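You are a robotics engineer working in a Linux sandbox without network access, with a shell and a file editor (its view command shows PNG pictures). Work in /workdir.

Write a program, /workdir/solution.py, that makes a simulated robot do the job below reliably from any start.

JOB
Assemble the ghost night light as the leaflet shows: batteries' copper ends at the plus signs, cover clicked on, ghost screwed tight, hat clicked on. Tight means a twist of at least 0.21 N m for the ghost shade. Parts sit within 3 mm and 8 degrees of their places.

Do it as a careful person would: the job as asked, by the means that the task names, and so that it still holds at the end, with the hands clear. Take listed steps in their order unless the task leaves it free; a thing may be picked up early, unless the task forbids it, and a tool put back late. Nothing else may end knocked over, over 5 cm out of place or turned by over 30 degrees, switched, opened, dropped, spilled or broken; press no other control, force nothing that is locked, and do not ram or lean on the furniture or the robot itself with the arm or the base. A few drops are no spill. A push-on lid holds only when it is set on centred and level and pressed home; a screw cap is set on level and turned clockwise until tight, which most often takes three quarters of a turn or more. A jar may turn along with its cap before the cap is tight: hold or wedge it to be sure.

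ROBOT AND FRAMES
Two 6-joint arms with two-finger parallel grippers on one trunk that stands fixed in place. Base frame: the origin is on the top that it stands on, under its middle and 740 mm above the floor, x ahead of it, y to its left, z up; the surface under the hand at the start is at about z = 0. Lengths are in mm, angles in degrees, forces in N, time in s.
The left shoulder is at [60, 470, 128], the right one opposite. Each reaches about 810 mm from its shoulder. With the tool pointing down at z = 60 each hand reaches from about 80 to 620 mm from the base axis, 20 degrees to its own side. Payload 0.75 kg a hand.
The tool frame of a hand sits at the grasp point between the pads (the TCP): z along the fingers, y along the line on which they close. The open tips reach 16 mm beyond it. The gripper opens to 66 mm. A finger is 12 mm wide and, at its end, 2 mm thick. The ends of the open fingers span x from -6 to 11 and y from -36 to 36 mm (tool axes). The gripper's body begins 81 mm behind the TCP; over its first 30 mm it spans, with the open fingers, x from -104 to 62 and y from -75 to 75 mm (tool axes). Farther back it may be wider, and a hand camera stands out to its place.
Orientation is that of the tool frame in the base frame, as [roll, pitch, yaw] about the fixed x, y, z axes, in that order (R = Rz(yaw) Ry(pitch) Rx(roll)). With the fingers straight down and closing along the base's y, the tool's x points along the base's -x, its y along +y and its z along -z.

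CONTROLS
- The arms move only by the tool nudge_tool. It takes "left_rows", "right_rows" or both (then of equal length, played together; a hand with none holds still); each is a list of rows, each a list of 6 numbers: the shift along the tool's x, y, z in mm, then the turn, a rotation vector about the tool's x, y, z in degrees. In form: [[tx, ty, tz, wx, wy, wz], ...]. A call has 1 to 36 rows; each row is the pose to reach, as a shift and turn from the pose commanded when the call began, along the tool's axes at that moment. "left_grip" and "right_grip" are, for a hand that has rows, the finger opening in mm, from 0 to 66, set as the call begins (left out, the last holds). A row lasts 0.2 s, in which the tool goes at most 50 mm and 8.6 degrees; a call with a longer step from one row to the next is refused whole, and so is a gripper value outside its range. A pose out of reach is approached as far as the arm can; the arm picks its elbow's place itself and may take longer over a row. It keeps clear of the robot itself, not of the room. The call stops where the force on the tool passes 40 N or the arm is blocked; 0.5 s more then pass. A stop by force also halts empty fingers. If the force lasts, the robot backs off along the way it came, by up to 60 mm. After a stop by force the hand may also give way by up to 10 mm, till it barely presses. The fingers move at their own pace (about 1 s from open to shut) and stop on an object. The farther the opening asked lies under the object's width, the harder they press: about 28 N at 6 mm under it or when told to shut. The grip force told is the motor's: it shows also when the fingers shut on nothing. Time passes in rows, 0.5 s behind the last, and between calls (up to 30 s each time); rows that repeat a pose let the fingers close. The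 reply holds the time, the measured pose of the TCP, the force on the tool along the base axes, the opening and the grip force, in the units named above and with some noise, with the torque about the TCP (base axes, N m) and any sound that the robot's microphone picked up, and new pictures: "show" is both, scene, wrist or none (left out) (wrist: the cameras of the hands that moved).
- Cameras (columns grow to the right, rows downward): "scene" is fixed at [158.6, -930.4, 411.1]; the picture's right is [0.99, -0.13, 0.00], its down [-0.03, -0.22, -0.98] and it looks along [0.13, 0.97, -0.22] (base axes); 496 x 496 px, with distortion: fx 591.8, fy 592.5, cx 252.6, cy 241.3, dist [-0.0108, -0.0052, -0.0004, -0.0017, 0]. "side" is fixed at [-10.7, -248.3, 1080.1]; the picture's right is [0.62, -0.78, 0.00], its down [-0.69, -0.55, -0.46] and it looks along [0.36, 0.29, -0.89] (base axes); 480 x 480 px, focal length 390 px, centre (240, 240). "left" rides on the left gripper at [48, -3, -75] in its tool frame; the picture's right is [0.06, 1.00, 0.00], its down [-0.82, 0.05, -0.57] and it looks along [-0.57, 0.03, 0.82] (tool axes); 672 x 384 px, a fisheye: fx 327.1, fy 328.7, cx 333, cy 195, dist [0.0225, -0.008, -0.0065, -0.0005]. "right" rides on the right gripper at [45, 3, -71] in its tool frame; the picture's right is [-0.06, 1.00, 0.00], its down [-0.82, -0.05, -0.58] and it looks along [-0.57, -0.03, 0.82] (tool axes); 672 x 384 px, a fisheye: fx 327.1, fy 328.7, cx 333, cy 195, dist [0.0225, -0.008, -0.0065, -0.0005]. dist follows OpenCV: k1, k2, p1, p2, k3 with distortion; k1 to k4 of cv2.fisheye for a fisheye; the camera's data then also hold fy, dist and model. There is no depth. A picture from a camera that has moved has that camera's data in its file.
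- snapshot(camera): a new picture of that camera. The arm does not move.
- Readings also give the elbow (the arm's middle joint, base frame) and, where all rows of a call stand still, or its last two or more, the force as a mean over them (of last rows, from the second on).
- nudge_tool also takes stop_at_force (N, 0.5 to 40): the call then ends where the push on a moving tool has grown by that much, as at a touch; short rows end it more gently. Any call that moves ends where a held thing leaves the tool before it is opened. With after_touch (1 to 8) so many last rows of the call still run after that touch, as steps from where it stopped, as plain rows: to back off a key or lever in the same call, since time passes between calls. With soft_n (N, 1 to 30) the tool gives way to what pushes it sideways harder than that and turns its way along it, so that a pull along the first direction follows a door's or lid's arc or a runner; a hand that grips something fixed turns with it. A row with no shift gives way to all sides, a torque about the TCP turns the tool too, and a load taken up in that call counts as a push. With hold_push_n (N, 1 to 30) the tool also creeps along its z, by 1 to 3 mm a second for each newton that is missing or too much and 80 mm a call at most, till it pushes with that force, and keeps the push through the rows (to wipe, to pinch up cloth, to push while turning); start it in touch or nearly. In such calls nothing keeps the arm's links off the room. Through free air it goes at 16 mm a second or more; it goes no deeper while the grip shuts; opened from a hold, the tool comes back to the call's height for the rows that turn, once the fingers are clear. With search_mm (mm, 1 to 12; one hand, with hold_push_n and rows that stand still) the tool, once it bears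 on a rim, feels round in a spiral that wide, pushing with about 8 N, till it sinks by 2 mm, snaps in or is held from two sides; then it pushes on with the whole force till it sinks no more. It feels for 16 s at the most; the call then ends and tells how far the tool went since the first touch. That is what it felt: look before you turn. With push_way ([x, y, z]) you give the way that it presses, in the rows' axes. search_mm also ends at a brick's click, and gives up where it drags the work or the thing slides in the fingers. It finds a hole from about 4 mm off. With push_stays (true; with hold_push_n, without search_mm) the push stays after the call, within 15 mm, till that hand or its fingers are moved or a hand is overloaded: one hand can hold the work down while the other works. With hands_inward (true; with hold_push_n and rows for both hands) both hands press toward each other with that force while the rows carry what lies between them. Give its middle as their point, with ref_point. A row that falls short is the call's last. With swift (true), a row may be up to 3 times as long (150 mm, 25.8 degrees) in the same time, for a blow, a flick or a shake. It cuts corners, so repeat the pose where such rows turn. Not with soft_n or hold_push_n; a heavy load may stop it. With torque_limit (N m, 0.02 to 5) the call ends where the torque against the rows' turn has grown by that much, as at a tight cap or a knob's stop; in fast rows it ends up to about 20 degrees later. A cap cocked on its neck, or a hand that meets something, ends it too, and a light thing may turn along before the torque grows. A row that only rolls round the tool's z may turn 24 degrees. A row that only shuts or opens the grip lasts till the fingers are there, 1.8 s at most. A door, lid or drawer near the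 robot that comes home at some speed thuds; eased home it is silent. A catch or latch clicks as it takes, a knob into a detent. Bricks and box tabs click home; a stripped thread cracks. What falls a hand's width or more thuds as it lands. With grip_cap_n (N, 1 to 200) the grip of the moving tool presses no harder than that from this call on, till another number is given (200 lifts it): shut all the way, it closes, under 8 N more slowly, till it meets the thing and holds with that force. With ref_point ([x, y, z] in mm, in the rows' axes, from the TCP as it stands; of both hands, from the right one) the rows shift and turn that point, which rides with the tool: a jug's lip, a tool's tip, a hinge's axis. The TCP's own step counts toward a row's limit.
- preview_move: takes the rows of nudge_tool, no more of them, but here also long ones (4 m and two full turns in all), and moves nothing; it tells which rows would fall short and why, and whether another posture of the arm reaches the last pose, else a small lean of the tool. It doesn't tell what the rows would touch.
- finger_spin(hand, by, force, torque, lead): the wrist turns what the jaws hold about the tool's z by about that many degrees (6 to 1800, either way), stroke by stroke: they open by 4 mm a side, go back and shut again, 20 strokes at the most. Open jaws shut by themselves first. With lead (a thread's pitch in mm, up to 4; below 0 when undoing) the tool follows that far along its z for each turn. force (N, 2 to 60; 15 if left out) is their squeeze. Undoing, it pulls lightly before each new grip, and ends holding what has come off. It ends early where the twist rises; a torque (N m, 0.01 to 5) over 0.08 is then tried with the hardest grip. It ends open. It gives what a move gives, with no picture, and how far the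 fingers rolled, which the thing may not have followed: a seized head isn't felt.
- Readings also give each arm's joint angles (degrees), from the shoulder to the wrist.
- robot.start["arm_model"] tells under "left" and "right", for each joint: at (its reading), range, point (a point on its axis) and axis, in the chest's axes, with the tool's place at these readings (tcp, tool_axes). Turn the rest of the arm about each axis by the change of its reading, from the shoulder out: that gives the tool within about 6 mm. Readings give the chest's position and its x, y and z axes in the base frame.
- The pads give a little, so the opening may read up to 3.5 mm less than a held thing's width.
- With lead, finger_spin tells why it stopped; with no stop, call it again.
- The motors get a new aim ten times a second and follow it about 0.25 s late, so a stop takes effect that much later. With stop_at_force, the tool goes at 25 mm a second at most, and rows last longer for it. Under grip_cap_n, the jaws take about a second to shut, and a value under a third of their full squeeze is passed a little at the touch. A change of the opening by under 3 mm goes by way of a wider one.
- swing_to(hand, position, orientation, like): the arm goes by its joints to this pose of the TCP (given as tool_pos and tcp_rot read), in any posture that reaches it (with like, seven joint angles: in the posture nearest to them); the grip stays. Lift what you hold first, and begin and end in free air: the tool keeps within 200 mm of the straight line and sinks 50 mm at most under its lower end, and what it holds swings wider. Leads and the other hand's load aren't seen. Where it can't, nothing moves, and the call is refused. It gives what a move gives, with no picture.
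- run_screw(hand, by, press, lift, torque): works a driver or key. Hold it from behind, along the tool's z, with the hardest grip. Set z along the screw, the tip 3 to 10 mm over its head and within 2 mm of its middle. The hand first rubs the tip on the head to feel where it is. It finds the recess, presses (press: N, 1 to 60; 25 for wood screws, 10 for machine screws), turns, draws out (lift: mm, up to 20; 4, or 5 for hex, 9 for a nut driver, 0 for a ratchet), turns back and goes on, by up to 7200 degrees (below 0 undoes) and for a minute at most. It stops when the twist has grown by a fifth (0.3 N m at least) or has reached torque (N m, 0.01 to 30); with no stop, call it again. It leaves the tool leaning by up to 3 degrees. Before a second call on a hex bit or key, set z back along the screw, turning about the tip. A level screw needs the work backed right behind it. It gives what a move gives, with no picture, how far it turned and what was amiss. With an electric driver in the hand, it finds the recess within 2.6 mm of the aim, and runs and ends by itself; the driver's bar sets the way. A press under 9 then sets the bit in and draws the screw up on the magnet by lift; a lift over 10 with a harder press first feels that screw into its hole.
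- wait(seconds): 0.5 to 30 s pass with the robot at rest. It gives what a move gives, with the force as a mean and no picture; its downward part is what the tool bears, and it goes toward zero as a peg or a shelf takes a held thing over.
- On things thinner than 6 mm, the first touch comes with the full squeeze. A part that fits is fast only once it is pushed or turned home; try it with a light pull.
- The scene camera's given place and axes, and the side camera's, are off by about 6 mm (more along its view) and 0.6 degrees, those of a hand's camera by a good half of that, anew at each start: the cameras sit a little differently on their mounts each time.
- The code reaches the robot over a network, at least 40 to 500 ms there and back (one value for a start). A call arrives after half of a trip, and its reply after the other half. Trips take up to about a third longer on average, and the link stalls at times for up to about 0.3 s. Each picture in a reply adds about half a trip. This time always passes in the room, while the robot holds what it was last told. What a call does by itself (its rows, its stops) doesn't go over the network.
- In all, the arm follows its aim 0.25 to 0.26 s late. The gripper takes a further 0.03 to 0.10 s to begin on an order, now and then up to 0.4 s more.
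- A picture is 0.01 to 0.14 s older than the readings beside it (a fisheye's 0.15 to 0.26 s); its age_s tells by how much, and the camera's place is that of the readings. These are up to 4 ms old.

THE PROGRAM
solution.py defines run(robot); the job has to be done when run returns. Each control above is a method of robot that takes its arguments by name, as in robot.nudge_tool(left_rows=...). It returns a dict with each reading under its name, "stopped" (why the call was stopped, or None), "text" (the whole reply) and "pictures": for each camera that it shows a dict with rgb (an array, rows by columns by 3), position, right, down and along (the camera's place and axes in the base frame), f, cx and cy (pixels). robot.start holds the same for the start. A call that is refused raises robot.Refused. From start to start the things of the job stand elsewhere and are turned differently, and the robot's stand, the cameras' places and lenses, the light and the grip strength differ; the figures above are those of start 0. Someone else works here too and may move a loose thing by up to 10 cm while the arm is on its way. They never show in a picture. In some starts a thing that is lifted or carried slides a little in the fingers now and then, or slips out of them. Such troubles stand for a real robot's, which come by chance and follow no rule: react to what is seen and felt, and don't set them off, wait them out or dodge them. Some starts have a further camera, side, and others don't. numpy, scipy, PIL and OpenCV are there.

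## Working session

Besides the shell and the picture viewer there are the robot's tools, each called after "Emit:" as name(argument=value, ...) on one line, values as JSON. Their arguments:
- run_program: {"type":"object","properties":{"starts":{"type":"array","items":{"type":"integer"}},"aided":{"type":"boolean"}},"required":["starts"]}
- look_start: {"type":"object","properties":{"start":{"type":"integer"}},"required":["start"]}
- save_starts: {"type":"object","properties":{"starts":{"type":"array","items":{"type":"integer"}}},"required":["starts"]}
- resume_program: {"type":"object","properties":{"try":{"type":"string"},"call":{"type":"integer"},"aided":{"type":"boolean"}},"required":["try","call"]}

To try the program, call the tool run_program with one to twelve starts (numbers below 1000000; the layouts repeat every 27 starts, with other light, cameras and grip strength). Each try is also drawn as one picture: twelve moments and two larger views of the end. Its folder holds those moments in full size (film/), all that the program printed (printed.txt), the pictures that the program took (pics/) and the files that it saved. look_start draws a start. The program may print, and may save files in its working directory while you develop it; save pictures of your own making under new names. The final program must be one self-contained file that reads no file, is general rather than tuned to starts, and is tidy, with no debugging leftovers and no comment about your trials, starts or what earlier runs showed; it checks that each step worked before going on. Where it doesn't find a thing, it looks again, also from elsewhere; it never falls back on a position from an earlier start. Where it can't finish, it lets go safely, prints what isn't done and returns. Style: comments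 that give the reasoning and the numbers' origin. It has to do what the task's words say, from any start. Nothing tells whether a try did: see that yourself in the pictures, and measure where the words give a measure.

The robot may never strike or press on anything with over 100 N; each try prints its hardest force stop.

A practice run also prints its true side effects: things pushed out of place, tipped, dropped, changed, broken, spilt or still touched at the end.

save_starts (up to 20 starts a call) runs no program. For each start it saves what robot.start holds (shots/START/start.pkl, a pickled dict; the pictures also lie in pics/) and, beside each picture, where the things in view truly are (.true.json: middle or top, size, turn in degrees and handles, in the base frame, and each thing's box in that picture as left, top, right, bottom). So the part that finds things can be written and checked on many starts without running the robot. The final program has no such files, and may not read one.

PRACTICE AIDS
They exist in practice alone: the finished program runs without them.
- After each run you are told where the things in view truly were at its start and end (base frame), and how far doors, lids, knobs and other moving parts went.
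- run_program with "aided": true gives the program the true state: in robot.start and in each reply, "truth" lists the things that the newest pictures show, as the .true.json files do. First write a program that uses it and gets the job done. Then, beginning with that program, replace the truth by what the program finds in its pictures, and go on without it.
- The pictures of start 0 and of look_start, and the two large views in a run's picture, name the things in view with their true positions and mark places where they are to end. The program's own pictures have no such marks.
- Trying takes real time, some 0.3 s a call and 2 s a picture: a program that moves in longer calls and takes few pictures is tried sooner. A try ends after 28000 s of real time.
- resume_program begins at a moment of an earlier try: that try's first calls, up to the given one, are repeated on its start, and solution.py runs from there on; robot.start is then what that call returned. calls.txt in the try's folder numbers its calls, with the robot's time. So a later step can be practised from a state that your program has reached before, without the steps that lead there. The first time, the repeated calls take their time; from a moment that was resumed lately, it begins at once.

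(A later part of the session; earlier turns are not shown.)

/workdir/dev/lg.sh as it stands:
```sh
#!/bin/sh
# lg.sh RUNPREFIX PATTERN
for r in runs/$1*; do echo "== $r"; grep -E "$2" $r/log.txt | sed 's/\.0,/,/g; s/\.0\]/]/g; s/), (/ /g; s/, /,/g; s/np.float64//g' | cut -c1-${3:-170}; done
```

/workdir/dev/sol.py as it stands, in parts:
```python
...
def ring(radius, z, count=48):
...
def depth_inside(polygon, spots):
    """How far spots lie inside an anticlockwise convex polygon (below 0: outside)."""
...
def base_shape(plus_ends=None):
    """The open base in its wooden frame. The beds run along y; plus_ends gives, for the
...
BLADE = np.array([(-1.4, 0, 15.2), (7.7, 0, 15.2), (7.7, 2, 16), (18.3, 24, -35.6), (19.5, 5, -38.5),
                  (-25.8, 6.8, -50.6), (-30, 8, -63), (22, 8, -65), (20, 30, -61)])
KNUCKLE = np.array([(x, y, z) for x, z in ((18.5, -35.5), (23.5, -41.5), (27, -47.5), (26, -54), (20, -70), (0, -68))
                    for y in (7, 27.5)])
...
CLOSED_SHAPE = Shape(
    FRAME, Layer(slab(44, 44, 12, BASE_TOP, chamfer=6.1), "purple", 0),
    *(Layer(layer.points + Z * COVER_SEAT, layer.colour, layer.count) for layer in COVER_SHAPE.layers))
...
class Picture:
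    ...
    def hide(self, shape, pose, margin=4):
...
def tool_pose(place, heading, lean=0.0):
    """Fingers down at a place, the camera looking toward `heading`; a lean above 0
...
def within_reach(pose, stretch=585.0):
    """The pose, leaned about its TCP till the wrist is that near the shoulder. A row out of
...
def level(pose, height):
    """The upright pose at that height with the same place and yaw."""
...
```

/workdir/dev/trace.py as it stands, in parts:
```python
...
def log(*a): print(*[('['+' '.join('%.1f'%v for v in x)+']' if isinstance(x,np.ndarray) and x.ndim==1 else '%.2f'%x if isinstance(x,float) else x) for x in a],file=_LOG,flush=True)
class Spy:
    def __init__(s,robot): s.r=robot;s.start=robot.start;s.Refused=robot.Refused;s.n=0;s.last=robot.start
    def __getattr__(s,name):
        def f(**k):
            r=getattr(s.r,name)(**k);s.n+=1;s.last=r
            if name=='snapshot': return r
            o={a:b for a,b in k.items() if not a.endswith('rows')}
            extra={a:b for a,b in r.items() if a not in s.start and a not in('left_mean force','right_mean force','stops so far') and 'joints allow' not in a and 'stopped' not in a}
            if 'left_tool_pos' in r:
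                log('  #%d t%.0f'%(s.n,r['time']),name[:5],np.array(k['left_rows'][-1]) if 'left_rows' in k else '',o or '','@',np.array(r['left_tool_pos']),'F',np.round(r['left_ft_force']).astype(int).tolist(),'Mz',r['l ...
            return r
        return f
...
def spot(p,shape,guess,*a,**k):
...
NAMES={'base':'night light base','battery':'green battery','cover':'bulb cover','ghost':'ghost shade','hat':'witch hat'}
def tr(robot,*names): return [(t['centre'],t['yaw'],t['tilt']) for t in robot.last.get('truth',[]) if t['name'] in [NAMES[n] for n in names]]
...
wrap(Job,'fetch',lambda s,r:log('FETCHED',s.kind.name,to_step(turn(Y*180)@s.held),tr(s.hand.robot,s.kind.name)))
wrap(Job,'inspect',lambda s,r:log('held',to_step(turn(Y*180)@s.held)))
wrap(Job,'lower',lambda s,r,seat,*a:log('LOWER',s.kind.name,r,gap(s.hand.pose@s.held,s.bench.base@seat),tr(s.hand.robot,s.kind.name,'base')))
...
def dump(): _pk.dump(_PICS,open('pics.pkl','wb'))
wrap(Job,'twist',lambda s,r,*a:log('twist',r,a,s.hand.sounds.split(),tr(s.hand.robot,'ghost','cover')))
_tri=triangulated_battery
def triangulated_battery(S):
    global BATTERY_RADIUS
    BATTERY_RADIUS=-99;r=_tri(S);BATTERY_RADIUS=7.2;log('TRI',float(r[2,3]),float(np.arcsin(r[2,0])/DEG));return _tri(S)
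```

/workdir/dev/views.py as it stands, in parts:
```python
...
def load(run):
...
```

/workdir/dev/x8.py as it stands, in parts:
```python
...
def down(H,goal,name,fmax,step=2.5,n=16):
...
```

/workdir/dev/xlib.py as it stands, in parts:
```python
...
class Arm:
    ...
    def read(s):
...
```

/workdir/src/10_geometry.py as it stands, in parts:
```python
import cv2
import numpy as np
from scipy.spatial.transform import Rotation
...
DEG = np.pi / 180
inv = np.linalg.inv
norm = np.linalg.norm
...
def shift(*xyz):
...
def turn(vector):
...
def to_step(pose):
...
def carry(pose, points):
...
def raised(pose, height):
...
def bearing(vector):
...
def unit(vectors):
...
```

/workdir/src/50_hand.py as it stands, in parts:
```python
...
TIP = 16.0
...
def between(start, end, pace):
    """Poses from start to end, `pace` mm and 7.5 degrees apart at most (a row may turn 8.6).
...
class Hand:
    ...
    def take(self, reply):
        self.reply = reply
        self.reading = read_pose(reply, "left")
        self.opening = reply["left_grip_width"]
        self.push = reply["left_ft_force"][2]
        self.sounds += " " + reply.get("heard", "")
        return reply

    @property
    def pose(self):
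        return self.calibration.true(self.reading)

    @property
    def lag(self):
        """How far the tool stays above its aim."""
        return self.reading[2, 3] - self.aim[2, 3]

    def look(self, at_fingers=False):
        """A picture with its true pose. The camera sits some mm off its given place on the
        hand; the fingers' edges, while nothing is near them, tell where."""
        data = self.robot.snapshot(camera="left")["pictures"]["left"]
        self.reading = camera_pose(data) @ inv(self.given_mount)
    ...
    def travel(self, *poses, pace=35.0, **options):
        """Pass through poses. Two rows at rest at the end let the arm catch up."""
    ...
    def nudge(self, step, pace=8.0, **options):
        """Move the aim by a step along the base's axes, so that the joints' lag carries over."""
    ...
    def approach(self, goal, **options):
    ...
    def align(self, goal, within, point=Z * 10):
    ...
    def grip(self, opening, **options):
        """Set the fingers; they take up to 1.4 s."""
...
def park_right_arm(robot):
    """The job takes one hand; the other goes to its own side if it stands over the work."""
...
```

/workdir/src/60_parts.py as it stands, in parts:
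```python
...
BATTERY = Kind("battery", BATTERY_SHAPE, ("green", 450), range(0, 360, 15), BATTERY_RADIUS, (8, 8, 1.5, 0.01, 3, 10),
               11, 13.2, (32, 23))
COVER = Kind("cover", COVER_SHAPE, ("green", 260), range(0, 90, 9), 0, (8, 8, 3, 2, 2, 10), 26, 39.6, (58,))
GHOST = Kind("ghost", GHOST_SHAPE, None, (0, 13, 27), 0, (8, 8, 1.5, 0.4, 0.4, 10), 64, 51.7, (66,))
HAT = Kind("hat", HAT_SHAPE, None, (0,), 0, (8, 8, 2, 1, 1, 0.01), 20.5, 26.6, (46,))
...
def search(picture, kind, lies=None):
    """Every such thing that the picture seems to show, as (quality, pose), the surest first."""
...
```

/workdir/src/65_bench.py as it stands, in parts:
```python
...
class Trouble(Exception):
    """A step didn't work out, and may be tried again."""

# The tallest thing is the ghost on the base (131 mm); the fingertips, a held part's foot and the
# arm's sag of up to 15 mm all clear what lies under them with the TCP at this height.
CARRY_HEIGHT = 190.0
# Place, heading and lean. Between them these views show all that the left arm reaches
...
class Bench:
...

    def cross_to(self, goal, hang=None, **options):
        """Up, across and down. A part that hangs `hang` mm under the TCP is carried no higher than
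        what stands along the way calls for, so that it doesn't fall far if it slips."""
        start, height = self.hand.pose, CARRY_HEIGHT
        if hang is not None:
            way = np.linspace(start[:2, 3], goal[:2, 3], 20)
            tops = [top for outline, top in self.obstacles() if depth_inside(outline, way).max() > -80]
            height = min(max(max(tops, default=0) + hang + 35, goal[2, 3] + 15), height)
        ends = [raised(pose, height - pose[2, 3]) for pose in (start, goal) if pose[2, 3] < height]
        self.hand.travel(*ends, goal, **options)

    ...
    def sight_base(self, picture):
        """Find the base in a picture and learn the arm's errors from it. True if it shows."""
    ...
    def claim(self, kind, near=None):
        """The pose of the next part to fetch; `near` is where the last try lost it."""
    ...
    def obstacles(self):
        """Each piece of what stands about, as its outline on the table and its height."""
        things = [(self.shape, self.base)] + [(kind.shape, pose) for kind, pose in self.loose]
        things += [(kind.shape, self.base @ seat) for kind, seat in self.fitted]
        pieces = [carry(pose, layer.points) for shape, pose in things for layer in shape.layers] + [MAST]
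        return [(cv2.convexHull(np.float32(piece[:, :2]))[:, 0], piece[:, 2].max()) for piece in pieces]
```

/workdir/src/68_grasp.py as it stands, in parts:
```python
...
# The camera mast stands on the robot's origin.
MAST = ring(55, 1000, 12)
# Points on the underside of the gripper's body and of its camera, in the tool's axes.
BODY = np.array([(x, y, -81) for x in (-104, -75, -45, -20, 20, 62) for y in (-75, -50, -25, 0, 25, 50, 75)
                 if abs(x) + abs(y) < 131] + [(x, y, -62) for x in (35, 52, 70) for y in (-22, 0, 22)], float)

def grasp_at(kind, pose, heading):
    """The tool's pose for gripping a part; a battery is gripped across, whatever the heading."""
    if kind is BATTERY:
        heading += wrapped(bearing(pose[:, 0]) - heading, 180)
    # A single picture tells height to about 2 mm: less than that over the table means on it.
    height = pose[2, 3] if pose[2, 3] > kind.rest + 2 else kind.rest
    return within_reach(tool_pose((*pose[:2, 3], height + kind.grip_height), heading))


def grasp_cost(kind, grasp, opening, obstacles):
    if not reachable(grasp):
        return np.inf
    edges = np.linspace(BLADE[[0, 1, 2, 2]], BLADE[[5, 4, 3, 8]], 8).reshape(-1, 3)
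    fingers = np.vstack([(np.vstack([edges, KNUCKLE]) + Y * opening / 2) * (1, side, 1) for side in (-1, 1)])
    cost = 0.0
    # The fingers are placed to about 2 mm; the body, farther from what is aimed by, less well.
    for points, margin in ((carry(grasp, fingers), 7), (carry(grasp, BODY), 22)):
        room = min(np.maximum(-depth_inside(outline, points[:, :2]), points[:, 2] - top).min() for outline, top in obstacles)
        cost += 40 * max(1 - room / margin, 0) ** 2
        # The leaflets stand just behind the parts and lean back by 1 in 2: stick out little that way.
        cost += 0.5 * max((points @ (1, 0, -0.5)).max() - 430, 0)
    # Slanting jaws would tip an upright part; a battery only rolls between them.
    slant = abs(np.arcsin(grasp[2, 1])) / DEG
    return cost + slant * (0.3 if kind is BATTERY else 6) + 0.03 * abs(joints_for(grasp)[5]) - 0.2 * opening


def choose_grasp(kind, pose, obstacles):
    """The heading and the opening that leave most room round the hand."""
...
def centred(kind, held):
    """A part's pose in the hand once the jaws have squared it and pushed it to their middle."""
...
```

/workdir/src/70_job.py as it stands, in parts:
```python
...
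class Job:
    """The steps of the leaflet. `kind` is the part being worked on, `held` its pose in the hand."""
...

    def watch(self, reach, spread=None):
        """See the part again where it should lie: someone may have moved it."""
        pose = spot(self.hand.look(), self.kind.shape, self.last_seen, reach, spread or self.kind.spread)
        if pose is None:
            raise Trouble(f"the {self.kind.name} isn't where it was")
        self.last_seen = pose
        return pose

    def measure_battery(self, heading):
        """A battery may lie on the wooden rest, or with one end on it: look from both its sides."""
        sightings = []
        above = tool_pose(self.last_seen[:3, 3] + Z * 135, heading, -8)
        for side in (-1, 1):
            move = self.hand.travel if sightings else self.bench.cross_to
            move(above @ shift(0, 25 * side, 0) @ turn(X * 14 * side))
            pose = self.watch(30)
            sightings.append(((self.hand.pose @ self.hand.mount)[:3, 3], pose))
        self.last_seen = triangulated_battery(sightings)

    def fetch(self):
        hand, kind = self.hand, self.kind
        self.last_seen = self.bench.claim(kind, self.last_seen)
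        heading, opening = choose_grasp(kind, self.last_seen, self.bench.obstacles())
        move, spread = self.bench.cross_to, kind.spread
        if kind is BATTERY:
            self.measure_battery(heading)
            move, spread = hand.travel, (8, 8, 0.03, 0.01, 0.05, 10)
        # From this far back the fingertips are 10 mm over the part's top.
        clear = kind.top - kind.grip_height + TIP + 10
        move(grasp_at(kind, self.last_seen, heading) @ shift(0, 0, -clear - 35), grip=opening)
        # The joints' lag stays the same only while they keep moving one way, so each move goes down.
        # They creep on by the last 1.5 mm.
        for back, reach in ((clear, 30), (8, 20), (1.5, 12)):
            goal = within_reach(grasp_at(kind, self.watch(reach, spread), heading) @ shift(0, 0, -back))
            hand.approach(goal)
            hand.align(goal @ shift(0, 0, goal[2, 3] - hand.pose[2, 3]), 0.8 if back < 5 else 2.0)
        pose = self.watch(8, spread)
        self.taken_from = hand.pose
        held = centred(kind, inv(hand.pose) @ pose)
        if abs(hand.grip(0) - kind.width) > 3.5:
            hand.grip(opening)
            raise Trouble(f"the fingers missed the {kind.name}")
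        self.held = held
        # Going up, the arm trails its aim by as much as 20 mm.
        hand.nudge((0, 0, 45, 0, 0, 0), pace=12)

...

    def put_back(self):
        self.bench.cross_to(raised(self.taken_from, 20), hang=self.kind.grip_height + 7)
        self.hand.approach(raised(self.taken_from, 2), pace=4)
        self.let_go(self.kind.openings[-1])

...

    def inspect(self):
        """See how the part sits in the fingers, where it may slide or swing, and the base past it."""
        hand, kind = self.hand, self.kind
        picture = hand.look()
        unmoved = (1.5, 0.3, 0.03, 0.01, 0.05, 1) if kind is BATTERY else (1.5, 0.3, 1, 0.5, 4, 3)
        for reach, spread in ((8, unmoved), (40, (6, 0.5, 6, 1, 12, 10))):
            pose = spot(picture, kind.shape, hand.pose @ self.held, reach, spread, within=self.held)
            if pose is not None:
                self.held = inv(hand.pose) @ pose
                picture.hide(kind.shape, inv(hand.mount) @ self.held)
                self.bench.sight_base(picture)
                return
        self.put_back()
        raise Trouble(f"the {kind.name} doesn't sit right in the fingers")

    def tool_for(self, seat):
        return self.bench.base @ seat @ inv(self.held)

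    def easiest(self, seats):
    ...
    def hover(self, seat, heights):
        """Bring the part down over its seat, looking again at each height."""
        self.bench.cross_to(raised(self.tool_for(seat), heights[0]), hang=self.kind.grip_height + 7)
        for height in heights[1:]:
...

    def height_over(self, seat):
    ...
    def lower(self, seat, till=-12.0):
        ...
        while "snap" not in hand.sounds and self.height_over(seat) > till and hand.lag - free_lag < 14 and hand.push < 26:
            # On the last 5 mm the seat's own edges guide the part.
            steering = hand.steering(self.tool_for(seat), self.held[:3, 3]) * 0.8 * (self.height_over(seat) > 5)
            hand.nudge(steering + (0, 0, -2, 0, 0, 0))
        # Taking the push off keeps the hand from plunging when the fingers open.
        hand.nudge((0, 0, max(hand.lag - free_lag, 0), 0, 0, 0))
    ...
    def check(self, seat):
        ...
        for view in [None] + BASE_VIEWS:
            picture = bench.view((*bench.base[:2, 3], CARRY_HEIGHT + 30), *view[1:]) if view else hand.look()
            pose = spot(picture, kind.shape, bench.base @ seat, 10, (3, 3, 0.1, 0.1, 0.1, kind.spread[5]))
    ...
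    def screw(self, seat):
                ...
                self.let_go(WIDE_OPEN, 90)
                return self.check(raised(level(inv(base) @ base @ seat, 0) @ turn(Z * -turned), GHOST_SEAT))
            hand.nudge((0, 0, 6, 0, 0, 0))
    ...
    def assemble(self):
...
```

```bash
cd /workdir && cat > dev/ed.py <<'E'
def sub(f,a,b,n=1):
    s=open(f).read();assert a in s,(f,a);open(f,'w').write(s.replace(a,b,n))
def redef(f,name,new,indent='    '):
    """replace a def (with decorators kept) by new text"""
    import re
    s=open(f).read();m=re.search(r'^%sdef %s\(.*?\n(?=\n*(?:%s[^\s]|[^\s]|\Z))'%(indent,name,indent),s,re.S|re.M);assert m,name
    open(f,'w').write(s[:m.start()]+new+s[m.end():])
E
cat > /tmp/e.py <<'E'
from ed import *
redef('src/65_bench.py','cross_to','''    def cross_to(self, goal, **options):
        """Up, across and down."""
        ends = [raised(pose, CROSSING_HEIGHT - pose[2, 3]) for pose in (self.hand.pose, goal) if pose[2, 3] < CROSSING_HEIGHT]
        self.hand.travel(*ends, goal, **options)

    def carry_to(self, goal, load):
        """Take a part, whose points in the tool's axes are `load`, slowly and no higher than
        what stands along the way calls for: should it slip, it doesn't fall far."""
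        hand, obstacles = self.hand, self.obstacles()
        poses = [hand.pose] + [within_reach(pose) for pose in between(hand.pose, raised(goal, hand.pose[2, 3] - goal[2, 3]), 18)]
        heights = []
        for pose in poses:
            points = carry(pose, np.vstack([load, finger_points(hand.opening), BODY]))
            under = np.max([top * (depth_inside(outline, points[:, :2]) > -15) for outline, top in obstacles], 0)
            # The arm sags by up to 15 mm under its aim.
            heights.append(pose[2, 3] + (under - points[:, 2]).max() + 28)
        # Rise a step early and sink a step late, with no dips on the way.
        heights = np.r_[0, heights, goal[2, 3]]
        heights = np.minimum(np.maximum.accumulate(heights)[2:], np.maximum.accumulate(heights[::-1])[:1:-1])
        hand.travel(*(raised(pose, height - pose[2, 3]) for pose, height in zip(poses, heights)), goal, pace=22)
''')
sub('src/65_bench.py','''# The tallest thing is the ghost on the base (131 mm); the fingertips, a held part's foot and the
# arm's sag of up to 15 mm all clear what lies under them with the TCP at this height.
CARRY_HEIGHT = 190.0''','''# The tallest thing is the ghost on the base (131 mm); with the TCP at this height the fingertips clear it well.
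CROSSING_HEIGHT = 190.0''')
sub('src/65_bench.py',' for layer in shape.layers] + [MAST]',' for layer in shape.layers]')
sub('src/68_grasp.py','MAST = ring(55, 1000, 12)','MAST = ring(55, 0, 12)[:, :2], 1000')
sub('src/68_grasp.py','''def grasp_at(''','''def finger_points(opening):
    edges = np.linspace(BLADE[[0, 1, 2, 2]], BLADE[[5, 4, 3, 8]], 8).reshape(-1, 3)
    return np.vstack([(np.vstack([edges, KNUCKLE]) + Y * opening / 2) * (1, side, 1) for side in (-1, 1)])


def grasp_at(''')
sub('src/68_grasp.py','''    edges = np.linspace(BLADE[[0, 1, 2, 2]], BLADE[[5, 4, 3, 8]], 8).reshape(-1, 3)
    fingers = np.vstack([(np.vstack([edges, KNUCKLE]) + Y * opening / 2) * (1, side, 1) for side in (-1, 1)])
    cost''','    cost')
sub('src/68_grasp.py','carry(grasp, fingers)','carry(grasp, finger_points(opening))')
sub('src/68_grasp.py','.min() for outline, top in obstacles)','.min()\n                   for outline, top in obstacles + [MAST])')
J='src/70_job.py'
sub(J,'self.bench.cross_to(raised(self.taken_from, 20), hang=self.kind.grip_height + 7)','self.carry_to(raised(self.taken_from, 20))')
sub(J,'self.bench.cross_to(raised(self.tool_for(seat), heights[0]), hang=self.kind.grip_height + 7)','self.carry_to(raised(self.tool_for(seat), heights[0]))')
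sub(J,'''    def put_back(self):''','''    def carry_to(self, goal):
        self.bench.carry_to(goal, carry(self.held, self.kind.shape.points))

    def put_back(self):''')
sub(J,'CARRY_HEIGHT + 30','CROSSING_HEIGHT + 30')
redef(J,'watch','''    def watch(self, reach, spread=None):
        """See the part again where it should lie: someone may have moved it."""
        pose = spot(self.hand.look(), self.kind.shape, self.last_seen, reach, spread or self.kind.spread)
        if pose is None:
            raise Trouble(f"the {self.kind.name} isn't where it was")
        self.last_seen = pose
        return pose
''')
redef(J,'measure_battery','''    def measure_battery(self, heading):
        """A battery may lie on the wooden rest, or with one end on it: look from both its sides."""
        sightings = []
        above = tool_pose(self.last_seen[:3, 3] + Z * 135, heading, -8)
        for side in (-1, 1):
            move = self.hand.travel if sightings else self.bench.cross_to
            move(above @ shift(0, 25 * side, 0) @ turn(X * 14 * side))
            sightings.append((self.watch(30), self.hand.eye))
        self.last_seen = triangulated_battery(sightings)
        return self.last_seen[2, 3]

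    def watch_battery(self, reach, height):
        """Its size in the picture tells a battery's height only from close by; then it is about
        as good as the height that was measured, and their mean is good to 0.7 mm."""
        pose, eye = self.watch(reach, (8, 8, 4, 0.01, 0.05, 10)), self.hand.eye
        if norm(pose[:3, 3] - eye) < 120:
            height = (height + pose[2, 3]) / 2
        self.last_seen = along_sight(pose, eye, height if height > BATTERY_RADIUS + 1.8 else BATTERY_RADIUS)
        return self.last_seen
''')
redef(J,'fetch','''    def fetch(self):
        hand, kind = self.hand, self.kind
        self.last_seen = self.bench.claim(kind, self.last_seen)
        heading, opening = choose_grasp(kind, self.last_seen, self.bench.obstacles())
        move, watch = self.bench.cross_to, self.watch
        if kind is BATTERY:
            move, watch = hand.travel, partial(self.watch_battery, height=self.measure_battery(heading))
        # From this far back the fingertips are 10 mm over the part's top.
        clear = kind.top - kind.grip_height + TIP + 10
        move(grasp_at(kind, self.last_seen, heading) @ shift(0, 0, -clear - 35), grip=opening)
        # The joints' lag stays the same only while they keep moving one way, so each move goes down.
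        # They creep on by the last 1.5 mm.
        for back, reach in ((clear, 30), (8, 20), (1.5, 12)):
            goal = within_reach(grasp_at(kind, watch(reach), heading) @ shift(0, 0, -back))
            hand.approach(goal)
            hand.align(goal @ shift(0, 0, goal[2, 3] - hand.pose[2, 3]), 0.8 if back < 5 else 2.0)
        pose = watch(8)
        self.taken_from = hand.pose
        held = centred(kind, inv(hand.pose) @ pose)
        if abs(hand.grip(0) - kind.width) > 3.5:
            hand.grip(opening)
            raise Trouble(f"the fingers missed the {kind.name}")
        self.held = held
''')
sub('src/10_geometry.py','import cv2\n','from functools import partial\n\nimport cv2\n')
P='src/60_parts.py'
redef(P,'triangulated_battery','''def along_sight(pose, eye, height):
    """The pose, moved along the line of sight till its z is `height`."""
    ray = pose[:3, 3] - eye
    return shift(ray * (height - pose[2, 3]) / ray[2]) @ pose


def triangulated_battery(sightings):
    """A battery's pose from pairs of a pose seen and the camera's place. One picture
    tells only the directions to its ends well, as its glossy sides blur its size."""
    ends = []
    for end in (-25 * X, 25 * X):
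        rays = unit(np.array([carry(pose, end) - eye for pose, eye in sightings]))
        across = np.eye(3) - rays[:, :, None] * rays[:, None]
        ends.append(np.linalg.solve(across.sum(0), sum(part @ eye for part, (_, eye) in zip(across, sightings))))
    axis = unit(ends[1] - ends[0])
    slope = np.arcsin(axis[2]) / DEG
    # The slope is good to 1.5 degrees: within twice that, it lies level.
    return shift(np.mean(ends, 0)) @ turn(Z * bearing(axis)) @ turn(Y * -slope * (abs(slope) > 3))
''','')
redef(J,'inspect','''    def inspect(self):
        """See how the part sits in the fingers, where it may slide or swing, and the base past it."""
        hand, kind = self.hand, self.kind
        picture = hand.look()
        unmoved = (1.5, 0.3, 3, 0.01, 0.05, 1) if kind is BATTERY else (1.5, 0.3, 1, 0.5, 4, 3)
        for reach, spread in ((8, unmoved), (40, (6, 0.5, 6, 1, 12, 10))):
            pose = spot(picture, kind.shape, hand.pose @ self.held, reach, spread, within=self.held)
            if pose is not None:
                held = inv(hand.pose) @ pose
                if kind is BATTERY and abs(held[2, 3] - self.held[2, 3] - 0.7) < 2.2:
                    held = along_sight(held, hand.mount[:3, 3], self.held[2, 3])
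                self.held = held
                picture.hide(kind.shape, inv(hand.mount) @ self.held)
                self.bench.sight_base(picture)
                return
        self.put_back()
        raise Trouble(f"the {kind.name} doesn't sit right in the fingers")
''')
sub('src/50_hand.py','''    @property
    def lag(self):''','''    @property
    def eye(self):
        return carry(self.pose, self.mount[:3, 3])

    @property
    def lag(self):''')
sub(J,"""            # On the last 5 mm the seat's own edges guide the part.
            steering = hand.steering(self.tool_for(seat), self.held[:3, 3]) * 0.8 * (self.height_over(seat) > 5)
            hand.nudge(steering + (0, 0, -2, 0, 0, 0))
""","""            # Once the part bears on something, steering would only build up a push to the side.
            free = self.height_over(seat) > 5 and hand.lag - free_lag < 6
            hand.nudge(hand.steering(self.tool_for(seat), self.held[:3, 3]) * 0.8 * free + (0, 0, -2, 0, 0, 0))
""")
sub(J,'inv(base) @ base @ seat','seat')
T='dev/trace.py'
sub(T,'''            r=getattr(s.r,name)(**k);s.n+=1;s.last=r
''','''            if _JOB: _STATES[s.n]=getstate(_JOB[0])
            r=getattr(s.r,name)(**k);s.n+=1;s.last=r
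            if name=='snapshot':
                for t in r.get('truth',[]):
                    if all(norm(np.subtract(t['centre'],c))>25 for c in _SEEN.setdefault(t['name'],[])):
                        if len(_SEEN[t['name']])>=1+('batt' in t['name']) and not(_JOB and _JOB[0].held is not None and NAMES[_JOB[0].kind.name]==t['name']): log('MOVED #%d'%s.n,t['name'],t['centre'],t['yaw'],t['tilt'])
                        _SEEN[t['name']].append(t['centre'])
''')
sub(T,"s.last=robot.start\n","s.last=robot.start;[_SEEN.setdefault(t['name'],[]).append(t['centre']) for t in robot.start.get('truth',[])]\n")
sub(T,"and 'stopped' not in a}","and 'stopped' not in a and 'hardest' not in a}")
sub(T,'class Spy:','''_JOB=[];_STATES={};_SEEN={};_K={k.name:k for k in (BATTERY,COVER,GHOST,HAT)}
def getstate(J):
    h,b=J.hand,J.bench;c=h.calibration
    return dict(job={**{k:v for k,v in vars(J).items() if k not in('hand','bench')},'kind':J.kind and J.kind.name},hand={k:getattr(h,k) for k in('aim','given_mount','mount','sounds')},
      cal=dict(errors=c.errors.copy(),sights=list(c.sights),first_base=c.first_base),bench=dict(play=b.play,plus_ends=b.plus_ends),closed=b.shape is CLOSED_SHAPE,loose=[(k.name,p) for k,p in b.loose],fitted=[(k.name,p) for k,p in b.fitted])
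def restore(robot,S):
    if 'left' not in robot.start.get('pictures',{}) or 'left_tool_pos' not in robot.start:
        robot.start={**robot.wait(seconds=.5),'pictures':robot.snapshot(camera='left')['pictures']}
    J=Job(robot);h,b=J.hand,J.bench;vars(J).update(S['job']);J.kind=_K.get(J.kind);vars(h).update(S['hand']);vars(h.calibration).update(S['cal']);vars(b).update(S['bench'])
    b.shape=CLOSED_SHAPE if S['closed'] else base_shape(b.plus_ends);b.loose=[(_K[k],p) for k,p in S['loose']];b.fitted=[(_K[k],p) for k,p in S['fitted']];_JOB.append(J);return J
class Spy:''')
sub(T,'''    global BATTERY_RADIUS
    BATTERY_RADIUS=-99;r=_tri(S);BATTERY_RADIUS=7.2;log('TRI',float(r[2,3]),float(np.arcsin(r[2,0])/DEG));return _tri(S)''',"""    r=_tri(S);log('TRI',float(r[2,3]),float(np.arcsin(r[2,0])/DEG));return r""")
sub(T,"log('held',to_step(turn(Y*180)@s.held))","log('held',to_step(turn(Y*180)@s.held),carry(s.hand.pose@s.held,s.kind.shape.middle),[t for t in tr(s.hand.robot,s.kind.name) if t[0][2]>25])")
E
./py /tmp/e.py && cat > dev/y2.py <<'E'
def run(robot):
    robot=Spy(robot)
    try: park_right_arm(robot);_JOB.append(Job(robot));_JOB[0].assemble()
    except Trouble as e: print('GAVE UP',e)
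    finally: dump()
E
sed -i "s/^def dump(): .*/def dump(): _pk.dump(_PICS,open('pics.pkl','wb'));_pk.dump(_STATES,open('states.pkl','wb'))/" dev/trace.py
cat > dev/mkstate.py <<'E'
import sys,pickle,base64
S=pickle.load(open('runs/%s/states.pkl'%sys.argv[1],'rb'))[int(sys.argv[2])]
open('dev/state.py','w').write("import base64\nSTATE=_pk.loads(base64.b64decode(%r))\n"%base64.b64encode(pickle.dumps(S)).decode())
E
dev/build.sh dev/trace.py dev/y2.py; ./py -c "import sol"
```

```text
(no output)
```

Emit:
run_program(starts=[3,5,23], aided=true)

```text
start 3: the program ran to its end; ended at 440 s after 314 calls; force stops 0; side effects: none; picture: runs/021_start3/film.png
truly, at the start (base frame, mm): green battery middle [456.0, 156.0, 7.0], turned -13.0 degrees; green battery middle [188.0, 236.0, 7.0], turned -114.0 degrees; bulb cover middle [309.0, 464.0, 11.0], turned 179.0 degrees; ghost shade middle [406.0, -14.0, 48.0], turned -78.0 degrees; witch hat middle [186.0, 158.0, 23.0], turned -143.0 degrees; eyeball stopper middle [261.0, -359.0, 25.0], turned -90.0 degrees; potion stand middle [366.0, -297.0, 10.0], turned -90.0 degrees; pumpkin stopper middle [261.0, -315.0, 26.0], turned -90.0 degrees; leaflet middle [645.0, -297.0, 133.0], turned -90.0 degrees; oval potion bottle middle [261.0, -212.0, 35.0], turned -110.0 degrees; round potion bottle middle [416.0, -132.0, 35.0], turned -70.0 degrees; night light base middle [361.0, 183.0, 15.0], turned -90.0 degrees; six-sided potion bottle middle [261.0, -137.0, 35.0], turned -75.0 degrees; square potion bottle middle [341.0, -92.0, 35.0], turned -115.0 degrees
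truly, at the end (base frame, mm): green battery middle [345.0, 183.0, 16.0], turned -90.0 degrees; green battery middle [375.0, 183.0, 16.0], turned -90.0 degrees; bulb cover middle [360.0, 183.0, 36.0], turned 90.0 degrees; ghost shade middle [360.0, 183.0, 82.0], turned -54.0 degrees; witch hat middle [360.0, 183.0, 146.0], turned -114.0 degrees; night light base middle [360.0, 183.0, 15.0], turned -90.0 degrees; eyeball stopper middle [261.0, -359.0, 25.0], turned -90.0 degrees; potion stand middle [366.0, -297.0, 10.0], turned -90.0 degrees; pumpkin stopper middle [261.0, -315.0, 26.0], turned -90.0 degrees; leaflet middle [645.0, -297.0, 133.0], turned -90.0 degrees; leaflet middle [663.0, 152.0, 133.0], turned -86.0 degrees; square potion bottle middle [341.0, -92.0, 35.0], turned -115.0 degrees; oval potion bottle middle [261.0, -212.0, 35.0], turned -110.0 degrees; round potion bottle middle [416.0, -132.0, 35.0], turned -70.0 degrees; six-sided potion bottle middle [261.0, -137.0, 35.0], turned -75.0 degrees

start 5: the program ran to its end; ended at 349 s after 240 calls; force stops 0; side effects: none; picture: runs/021_start5/film.png
truly, at the start (base frame, mm): green battery middle [372.0, 79.0, 7.0], turned -57.0 degrees; green battery middle [174.0, 99.0, 7.0], turned 167.0 degrees; bulb cover middle [337.0, 384.0, 11.0], turned -67.0 degrees; ghost shade middle [145.0, 193.0, 48.0], turned -21.0 degrees; witch hat middle [260.0, 66.0, 23.0], turned 100.0 degrees; potion stand middle [316.0, -297.0, 10.0], turned -90.0 degrees; eyeball stopper middle [211.0, -359.0, 25.0], turned -90.0 degrees; night light base middle [311.0, 183.0, 15.0], turned -90.0 degrees; leaflet middle [595.0, -297.0, 133.0], turned -90.0 degrees; leaflet middle [576.0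, 276.0, 133.0], turned -86.0 degrees; pumpkin stopper middle [211.0, -315.0, 26.0], turned -90.0 degrees; oval potion bottle middle [211.0, -212.0, 35.0], turned -110.0 degrees; round potion bottle middle [366.0, -132.0, 35.0], turned -70.0 degrees; six-sided potion bottle middle [211.0, -137.0, 35.0], turned -75.0 degrees; square potion bottle middle [291.0, -92.0, 35.0], turned -115.0 degrees
truly, at the end (base frame, mm): green battery middle [296.0, 184.0, 18.0], turned -90.0 degrees; green battery middle [326.0, 184.0, 18.0], turned -90.0 degrees; bulb cover middle [311.0, 184.0, 36.0], turned -90.0 degrees; ghost shade middle [311.0, 184.0, 82.0], turned 16.0 degrees; witch hat middle [311.0, 184.0, 146.0], turned 114.0 degrees; night light base middle [311.0, 184.0, 15.0], turned -90.0 degrees; potion stand middle [316.0, -297.0, 10.0], turned -90.0 degrees; eyeball stopper middle [211.0, -359.0, 25.0], turned -90.0 degrees; leaflet middle [595.0, -297.0, 133.0], turned -90.0 degrees; pumpkin stopper middle [211.0, -315.0, 26.0], turned -90.0 degrees; leaflet middle [576.0, 276.0, 133.0], turned -86.0 degrees; square potion bottle middle [291.0, -92.0, 35.0], turned -115.0 degrees; oval potion bottle middle [211.0, -212.0, 35.0], turned -110.0 degrees; round potion bottle middle [366.0, -132.0, 35.0], turned -70.0 degrees; six-sided potion bottle middle [211.0, -137.0, 35.0], turned -75.0 degrees

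start 23: the program ran to its end; ended at 470 s after 279 calls; force stops 0; side effects: none; picture: runs/021_start23/film.png
truly, at the start (base frame, mm): green battery middle [277.0, 193.0, 7.0], turned -119.0 degrees; green battery middle [268.0, 345.0, 13.0], turned -174.0 degrees; bulb cover middle [487.0, 381.0, 11.0], turned 61.0 degrees; ghost shade middle [479.0, 153.0, 48.0], turned 38.0 degrees; witch hat middle [252.0, 65.0, 23.0], turned 31.0 degrees; square potion bottle middle [341.0, -92.0, 35.0], turned -115.0 degrees; six-sided potion bottle middle [261.0, -137.0, 35.0], turned -75.0 degrees; round potion bottle middle [416.0, -132.0, 35.0], turned -70.0 degrees; night light base middle [361.0, 183.0, 15.0], turned -90.0 degrees; oval potion bottle middle [261.0, -212.0, 35.0], turned -110.0 degrees; potion stand middle [366.0, -297.0, 10.0], turned -90.0 degrees; pumpkin stopper middle [261.0, -315.0, 26.0], turned -90.0 degrees; eyeball stopper middle [261.0, -360.0, 25.0], turned -90.0 degrees
truly, at the end (base frame, mm): green battery middle [345.0, 183.0, 16.0], turned -91.0 degrees; green battery middle [376.0, 183.0, 17.0], turned -90.0 degrees; bulb cover middle [361.0, 183.0, 36.0], turned -90.0 degrees; ghost shade middle [361.0, 183.0, 82.0], turned 178.0 degrees; witch hat middle [361.0, 183.0, 146.0], turned 52.0 degrees; night light base middle [361.0, 183.0, 15.0], turned -90.0 degrees; eyeball stopper middle [261.0, -360.0, 25.0], turned -90.0 degrees; pumpkin stopper middle [261.0, -315.0, 26.0], turned -90.0 degrees; potion stand middle [366.0, -297.0, 10.0], turned -90.0 degrees; oval potion bottle middle [261.0, -212.0, 35.0], turned -110.0 degrees; square potion bottle middle [341.0, -92.0, 35.0], turned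 -115.0 degrees; leaflet middle [683.0, 244.0, 133.0], turned -90.0 degrees; six-sided potion bottle middle [261.0, -137.0, 35.0], turned -75.0 degrees; round potion bottle middle [416.0, -132.0, 35.0], turned -70.0 degrees; leaflet middle [645.0, -297.0, 133.0], turned -90.0 degrees
```

```bash
cd /workdir && dev/lg.sh 021 'LOWER|TROUBLE|twist True|LOCATE|FAIL|MOVED|pop' 170
```

```text
== runs/021_start23
MOVED #3 leaflet [645,-297,133] -90.00 0
LOWER battery True [0.8 -1.2 -2.0 -0.2 0.2 0.1] [([346,184,16],-91,10 [268,345,13],-174,11 [361,184,15],-90,0)]
MOVED #60 green battery [345,183,16] -91.00 27
LOWER battery True [1.2 -0.3 -1.3 0.3 0.2 0.2] [([346,182,16],-91,27 [376,182,17],-90,10 [361,182,15],-90,0)]
MOVED #98 green battery [376,182,17] -90.00 9
LOWER cover False [-2.1 3.1 4.8 -0.2 -0.7 0.3] [([358,187,42],180,1 [361,182,15],-90,0)]
TROUBLE in close_cover the cover didn't snap on
LOWER cover True [0.4 -1.0 -0.1 -0.9 -1.2 0.2] [([360,184,37],-90,0 [360,184,16],-90,0)]
MOVED #158 bulb cover [361,184,36] -90.00 0
LOWER ghost False [-1.1 1.6 2.4 -0.7 -1.1 0.1] [([359,185,92],166,1 [360,184,17],-90,1)]
MOVED #201 ghost shade [360,183,90] 165.00 0
twist True (45,1.25,0.235) [] [([361,183,36],-90,0 [360,183,82],180,0)]
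twist True (45,1.25,0.235) [] [([361,183,36],-90,0 [360,183,82],178,0)]
LOWER hat True [-1.4 2.6 1.9 -0.7 -0.7 -0.1] [([358,186,148],52,2 [360,184,17],-90,2)]
MOVED #279 witch hat [361,183,146] 52.00 0
== runs/021_start3
MOVED #2 leaflet [663,152,133] -86.00 0
LOWER battery True [0.1 -0.3 -0.3 -0.4 -0.7 -0] [([345,184,16],-90,1 [188,236,7],-114,0 [360,184,15],-90,0)]
MOVED #67 green battery [345,183,16] -90.00 25
LOWER battery True [0.9 0.1 1.1 -0.7 0.4 -0.2] [([345,182,16],-90,25 [375,182,16],-91,20 [360,182,15],-90,0)]
MOVED #105 green battery [376,183,16] -90.00 22
LOWER cover False [1.9 -2.0 4.3 -0.1 -0.6 -0.2] [([362,181,41],180,0 [361,184,15],-90,0)]
TROUBLE in close_cover the cover didn't snap on
LOWER cover False [0.6 0.1 2.3 0.2 0.2 0.1] [([360,183,39],90,3 [360,183,15],-90,0)]
TROUBLE in close_cover the cover didn't snap on
LOWER cover False [1.2 -0.8 4.1 -0.7 0.0 0.1] [([361,183,41],-180,0 [360,184,15],-90,0)]
TROUBLE in close_cover the cover didn't snap on
LOWER cover True [1.1 0.1 0.3 -1.2 -0.6 -0.1] [([360,184,37],90,1 [360,184,16],-90,1)]
MOVED #209 bulb cover [360,184,36] 90.00 0
LOWER ghost False [-1.2 1.6 2.1 -0.9 -0.9 -0.1] [([358,186,92],-65,2 [360,184,17],-90,2)]
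MOVED #248 ghost shade [361,183,90] -65.00 0
twist True (45,1.25,0.235) [] [([361,183,36],90,0 [361,183,83],-53,0)]
twist True (45,1.25,0.235) [] [([361,183,36],90,0 [361,183,82],-54,0)]
LOWER hat True [1.1 0.6 0.8 -0.3 0.3 0.1] [([360,183,146],-114,0 [360,183,15],-90,0)]
MOVED #314 witch hat [360,183,146] -114.00 0
== runs/021_start5
MOVED #26 green battery [404,25,7] -57.00 28
spot 12 BATTERY [6.8 -13.6 2.6 -0.0 -0.0 0] z 10.54 m 0.06 s 1.00 FAIL
TROUBLE in fetch the battery isn't where it was
LOCATE battery [418.0 13.0 5.2 1.4 2.5 -56.4]
LOWER battery True [-0.1 0.5 3.6 -0.5 0.4 0.1] [([295,184,18],-89,29 [174,99,7],167,0 [310,184,15],-90,0)]
MOVED #65 green battery [295,183,18] -90.00 40
LOWER battery True [0.0 -0.7 2.3 0.4 -0.4 0.1] [([296,184,18],-90,40 [326,184,18],-90,4 [311,184,15],-90,0)]
MOVED #98 green battery [326,184,18] -90.00 4
LOWER cover True [0.4 -0.8 -0.1 0.2 0.3 -0] [([311,184,36],-90,0 [311,184,15],-90,0)]
MOVED #124 bulb cover [311,184,36] -90.00 0
LOWER ghost False [0.2 -0.7 1.1 -0.3 0.1 -0] [([311,183,90],5,0 [311,183,15],-90,0)]
MOVED #158 ghost shade [311,183,90] 5.00 0
twist True (45,1.25,0.235) [] [([311,183,36],-90,0 [311,183,82],18,0)]
twist True (45,1.25,0.235) [] [([312,182,36],-90,0 [311,182,82],16,0)]
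LOWER hat True [-1.6 1.6 2.3 -0.5 -0.6 -0.1] [([308,186,148],114,1 [310,184,17],-90,1)]
MOVED #240 witch hat [311,184,146] 114.00 0
```

```bash
cd /workdir && for s in 23 3; do grep -B7 -A6 -m1 'twist True' runs/021_start$s/log.txt | sed 's/stopped in row/row/; s/(left hand): the torque against the turn//' | cut -c1-200; done; dev/lg.sh 021 'held|FETCH' 120 | head -40
```

```text
  #234 t388 nudge [0.0 0.0 0.0 0.0 0.0 0.0] {'left_grip': 0.0} @ [360.9 184.0 96.4] F [3, -1, 4] Mz 0.01 g 52.40  
  #235 t390 nudge [0.1 0.2 6.0 0.0 0.0 0.0]  @ [360.9 183.9 96.3] F [4, -3, 17] Mz 0.01 g 52.40  
  #236 t400 nudge [0.0 0.0 0.5 0.0 0.0 45.0] {'torque_limit': 0.235} @ [363.0 184.3 96.0] F [0, 2, 8] Mz 0.14 g 52.40  
  #237 t402 nudge [0.0 -0.0 -0.0 0.0 -0.0 -1.5]  @ [363.0 184.3 96.0] F [-3, 6, 8] Mz -0.10 g 52.40  
twist False (45, 1.25, 0.235) [] [([361.0, 182.0, 36.0], -90.0, 0), ([361.0, 182.0, 83.0], -166.0, 0)]
  #238 t408 nudge [0.0 -0.0 0.5 -0.0 -0.0 45.0] {'torque_limit': 0.235} @ [363.4 184.2 95.8] F [-2, 2, -1] Mz -0.12 g 52.40 row 15 (left hand): the torque grew by the amount asked; the commanded pose 
  #239 t409 nudge [2.1 1.5 5.3 -0.7 0.2 -0.5]  @ [363.5 184.3 95.8] F [0, 1, 6] Mz -0.24 g 52.40  
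twist True (45, 1.25, 0.235) [] [([361.0, 183.0, 36.0], -90.0, 0), ([360.0, 183.0, 82.0], 180.0, 0)]
  #240 t411 nudge [0.0 0.0 0.5 -0.0 -0.0 45.0] {'torque_limit': 0.235} @ [363.5 184.1 95.8] F [-2, 1, -1] Mz -0.13 g 52.40 row 5 (left hand): the torque grew by the amount asked; the commanded pose is
  #241 t412 nudge [2.2 1.6 5.3 -0.6 0.1 -0.4]  @ [363.5 184.5 95.9] F [1, 1, 5] Mz -0.15 g 52.40  
twist True (45, 1.25, 0.235) [] [([361.0, 183.0, 36.0], -90.0, 0), ([360.0, 183.0, 82.0], 178.0, 0)]
  #242 t415 nudge [-0.0 0.0 0.0 0.0 -0.0 0.0] {'left_grip': 66.0} @ [363.5 184.5 96.0] F [-2, 2, -1] Mz -0.03 g 65.90  
  #243 t418 nudge [-2.8 -0.5 -90.0 0.0 -0.0 0.0]  @ [361.4 184.4 167.4] F [-1, 2, -9] Mz -0.01 g 65.90  
spot 47 GHOST [0.6 0.2 0.0 -0.0 0.1 1.9] z 34.05 m 0.63 s 1.00 
  #276 t378 nudge [0.0 0.0 0.0 -0.0 -0.0 0.0] {'left_grip': 0.0} @ [360.7 185.3 95.6] F [-8, 7, 0] Mz 0.02 g 52.10  
  #277 t379 nudge [-0.0 -0.0 6.0 -0.0 -0.0 0.0]  @ [361.4 184.8 95.3] F [-2, 1, 12] Mz -0.04 g 52.10  
  #278 t387 nudge [0.0 -0.0 0.5 -0.0 -0.0 45.0] {'torque_limit': 0.235} @ [362.2 184.6 95.1] F [0, 1, 10] Mz 0.03 g 52.10  
  #279 t388 nudge [0.0 -0.0 -0.0 0.0 -0.0 -1.2]  @ [362.2 184.6 95.1] F [0, 1, 10] Mz -0.09 g 52.10  
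twist False (45, 1.25, 0.235) [] [([361.0, 182.0, 36.0], 90.0, 0), ([361.0, 182.0, 83.0], -36.0, 0)]
  #280 t396 nudge [0.0 0.0 0.5 0.0 -0.0 45.0] {'torque_limit': 0.235} @ [362.5 184.7 94.9] F [-2, 2, 0] Mz -0.06 g 52.10 row 17 (left hand): the torque grew by the amount asked; the commanded pose is 
  #281 t396 nudge [0.1 -0.3 4.2 -0.2 0.2 -0.7]  @ [362.6 184.7 94.8] F [4, -4, 8] Mz -0.20 g 52.10  
twist True (45, 1.25, 0.235) [] [([361.0, 183.0, 36.0], 90.0, 0), ([361.0, 183.0, 83.0], -53.0, 0)]
  #282 t398 nudge [0.0 0.0 0.5 0.0 0.0 45.0] {'torque_limit': 0.235} @ [362.6 184.8 94.8] F [-1, 2, 1] Mz -0.05 g 52.10 row 4 (left hand): the torque grew by the amount asked; the commanded pose is no
  #283 t399 nudge [0.2 -0.3 4.1 -0.2 -0.1 -0.4]  @ [362.6 184.8 94.8] F [-1, 2, 6] Mz -0.11 g 52.10  
twist True (45, 1.25, 0.235) [] [([361.0, 183.0, 36.0], 90.0, 0), ([361.0, 183.0, 82.0], -54.0, 0)]
  #284 t402 nudge [-0.0 -0.0 0.0 -0.0 0.0 0.0] {'left_grip': 66.0} @ [362.7 184.8 94.9] F [-2, 2, -1] Mz -0.01 g 65.90  
  #285 t404 nudge [0.3 -0.2 -90.0 -0.0 0.0 0.0]  @ [363.1 184.2 166.4] F [-1, 1, -10] Mz -0.02 g 65.90  
spot 51 GHOST [1.2 -0.1 0.1 -0.1 0.1 0.9] z 34.08 m 0.84 s 1.00 
== runs/021_start23
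FETCHED battery [-0.6 0.0 -10.1 -0.3 -0.1 -180] [([277,194,7],-120,5 [268,345,13],-174,11)]
held [-0.6 -0.0 -10.1 -0.3 -0.0 -179.8] [340.7 178.1 71.1] [([343,183,71],-91,5)]
held [-1.2 0.1 -10.1 -0.3 -0.0 -179] [346.6 173.9 52.6] [([349,179,52],-90,5)]
FETCHED battery [0.9 0.0 -13.0 -0.8 -0.1 -180] [([345,183,16],-91,27 [270,342,14],-173,10)]
held [0.9 -0.0 -13.0 -0.8 -0.0 -179.3] [372.0 181.1 70.9] [([374,185,72],-90,11)]
held [1.0 0.2 -13.0 -0.8 -0.0 -179.8] [375.6 175.7 52.9] [([378,180,54],-90,10)]
FETCHED cover [-1.1 0.0 -27.2 0.0 -0.0 -127] [([487,381,11],61,0)]
held [-1.6 0.1 -27.1 -0.3 0.6 -126.9] [357.0 180.3 74.5] [([360,188,72],180,2)]
held [-1.5 0.1 -27.0 -0.5 0.6 -126.8] [359.9 174.0 70.5] [([363,182,68],180,0)]
held [-2.3 0.0 -26.7 -2.5 1.5 -127] [354.8 180.2 74.2] [([357,187,71],-91,3)]
held [-2.2 0.1 -26.7 -2.4 1.3 -127.1] [360.9 175.1 70.4] [([363,182,68],-90,1)]
FETCHED ghost [-3.2 0.0 -65.8 -0.6 0.2 -144.8] [([479,153,48],38,0)]
held [-2.9 0.2 -66.1 -0.9 0.5 -144.5] [358.3 177.8 131.1] [([362,185,130],165,2)]
held [-3.0 0.3 -66.0 -0.7 0.3 -144.5] [358.2 176.2 125.2] [([362,183,124],165,0)]
FETCHED hat [0.3 0.0 -19.6 0.5 0.8 65.5] [([253,66,23],33,0)]
held [1.2 0.1 -20.3 0.8 0.6 64.5] [357.1 174.4 183.3] [([359,183,183],50,0)]
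held [1.3 0.1 -20.3 0.7 0.6 63.4] [359.6 174.8 181] [([361,183,181],50,2)]
== runs/021_start3
FETCHED battery [-1.6 0.0 -12.6 -0.7 -0.1 -180] [([456,157,7],-13,1 [188,236,7],-114,0)]
held [-1.9 0.0 -12.6 0.7 -0.0 179.8] [349.7 182.3 60.3] [([348,183,61],-90,1)]
held [-2.3 0.1 -12.6 -0.7 -0.0 -179.8] [346.8 183.3 49.9] [([345,184,50],-90,1)]
FETCHED battery [-0.4 0.0 -13.8 0.4 0.4 -0] [([345,183,16],-90,25 [185,237,7],-114,20)]
held [-1.0 -0.1 -12.3 -0.0 0.4 0.1] [375.2 183.1 74.4] [([374,184,73],-90,20)]
held [-0.8 -0.1 -12.3 -0.0 0.4 0.4] [379.0 179.0 51.9] [([378,180,50],-90,21)]
FETCHED cover [-0.4 0.0 -26.5 0.0 0.5 1] [([309,464,11],179,0)]
held [-0.2 -0.0 -26.3 -0.2 0.7 0.9] [360.7 184.3 89.7] [([359,186,87],180,0)]
held [-0.2 -0.0 -26.3 -0.1 0.7 0.9] [363.5 177.3 71.8] [([362,179,69],-179,1)]
held [-0.2 0.1 -26.4 0.1 1.2 1.2] [357.1 182.6 72.2] [([356,186,70],90,3)]
held [-0.2 0.1 -26.5 0.2 1.2 1.2] [363.8 178.1 72.2] [([363,181,70],90,1)]
held [0.2 -0.0 -25.9 0.0 -2.1 1] [358.2 184.1 72.5] [([357,186,70],179,3)]
held [0.2 -0.0 -25.8 -0.0 -2.1 1] [360.4 180.4 75.3] [([359,183,72],-180,1)]
held [0.3 0.3 -25.7 0.7 -2.2 1.3] [357.7 183.2 73.2] [([357,186,70],90,2)]
held [0.4 0.3 -25.7 0.7 -2.2 1.4] [362.6 177.4 72] [([362,180,69],89,1)]
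FETCHED ghost [-9.2 0.0 -63.5 4.0 7.5 56.4] [([405,-15,48],-78,0)]
held [-9.7 -0.2 -63.4 4.2 8.0 56.7] [362.2 178.3 133.8] [([360,180,133],-65,2)]
held [-9.7 -0.2 -63.9 4.4 8.3 56.7] [361.2 181.7 122.1] [([359,184,122],-65,1)]
FETCHED hat [0.5 0.0 -20.5 0.3 0.5 68.3] [([185,158,23],-143,0)]
held [1.1 0.1 -20.8 0.7 0.1 68.5] [358.9 180.6 197.8] [([357,183,197],-113,2)]
held [1.1 0.1 -20.8 0.7 0.1 68.7] [363.6 178.7 182.3] [([361,182,181],-113,2)]
```

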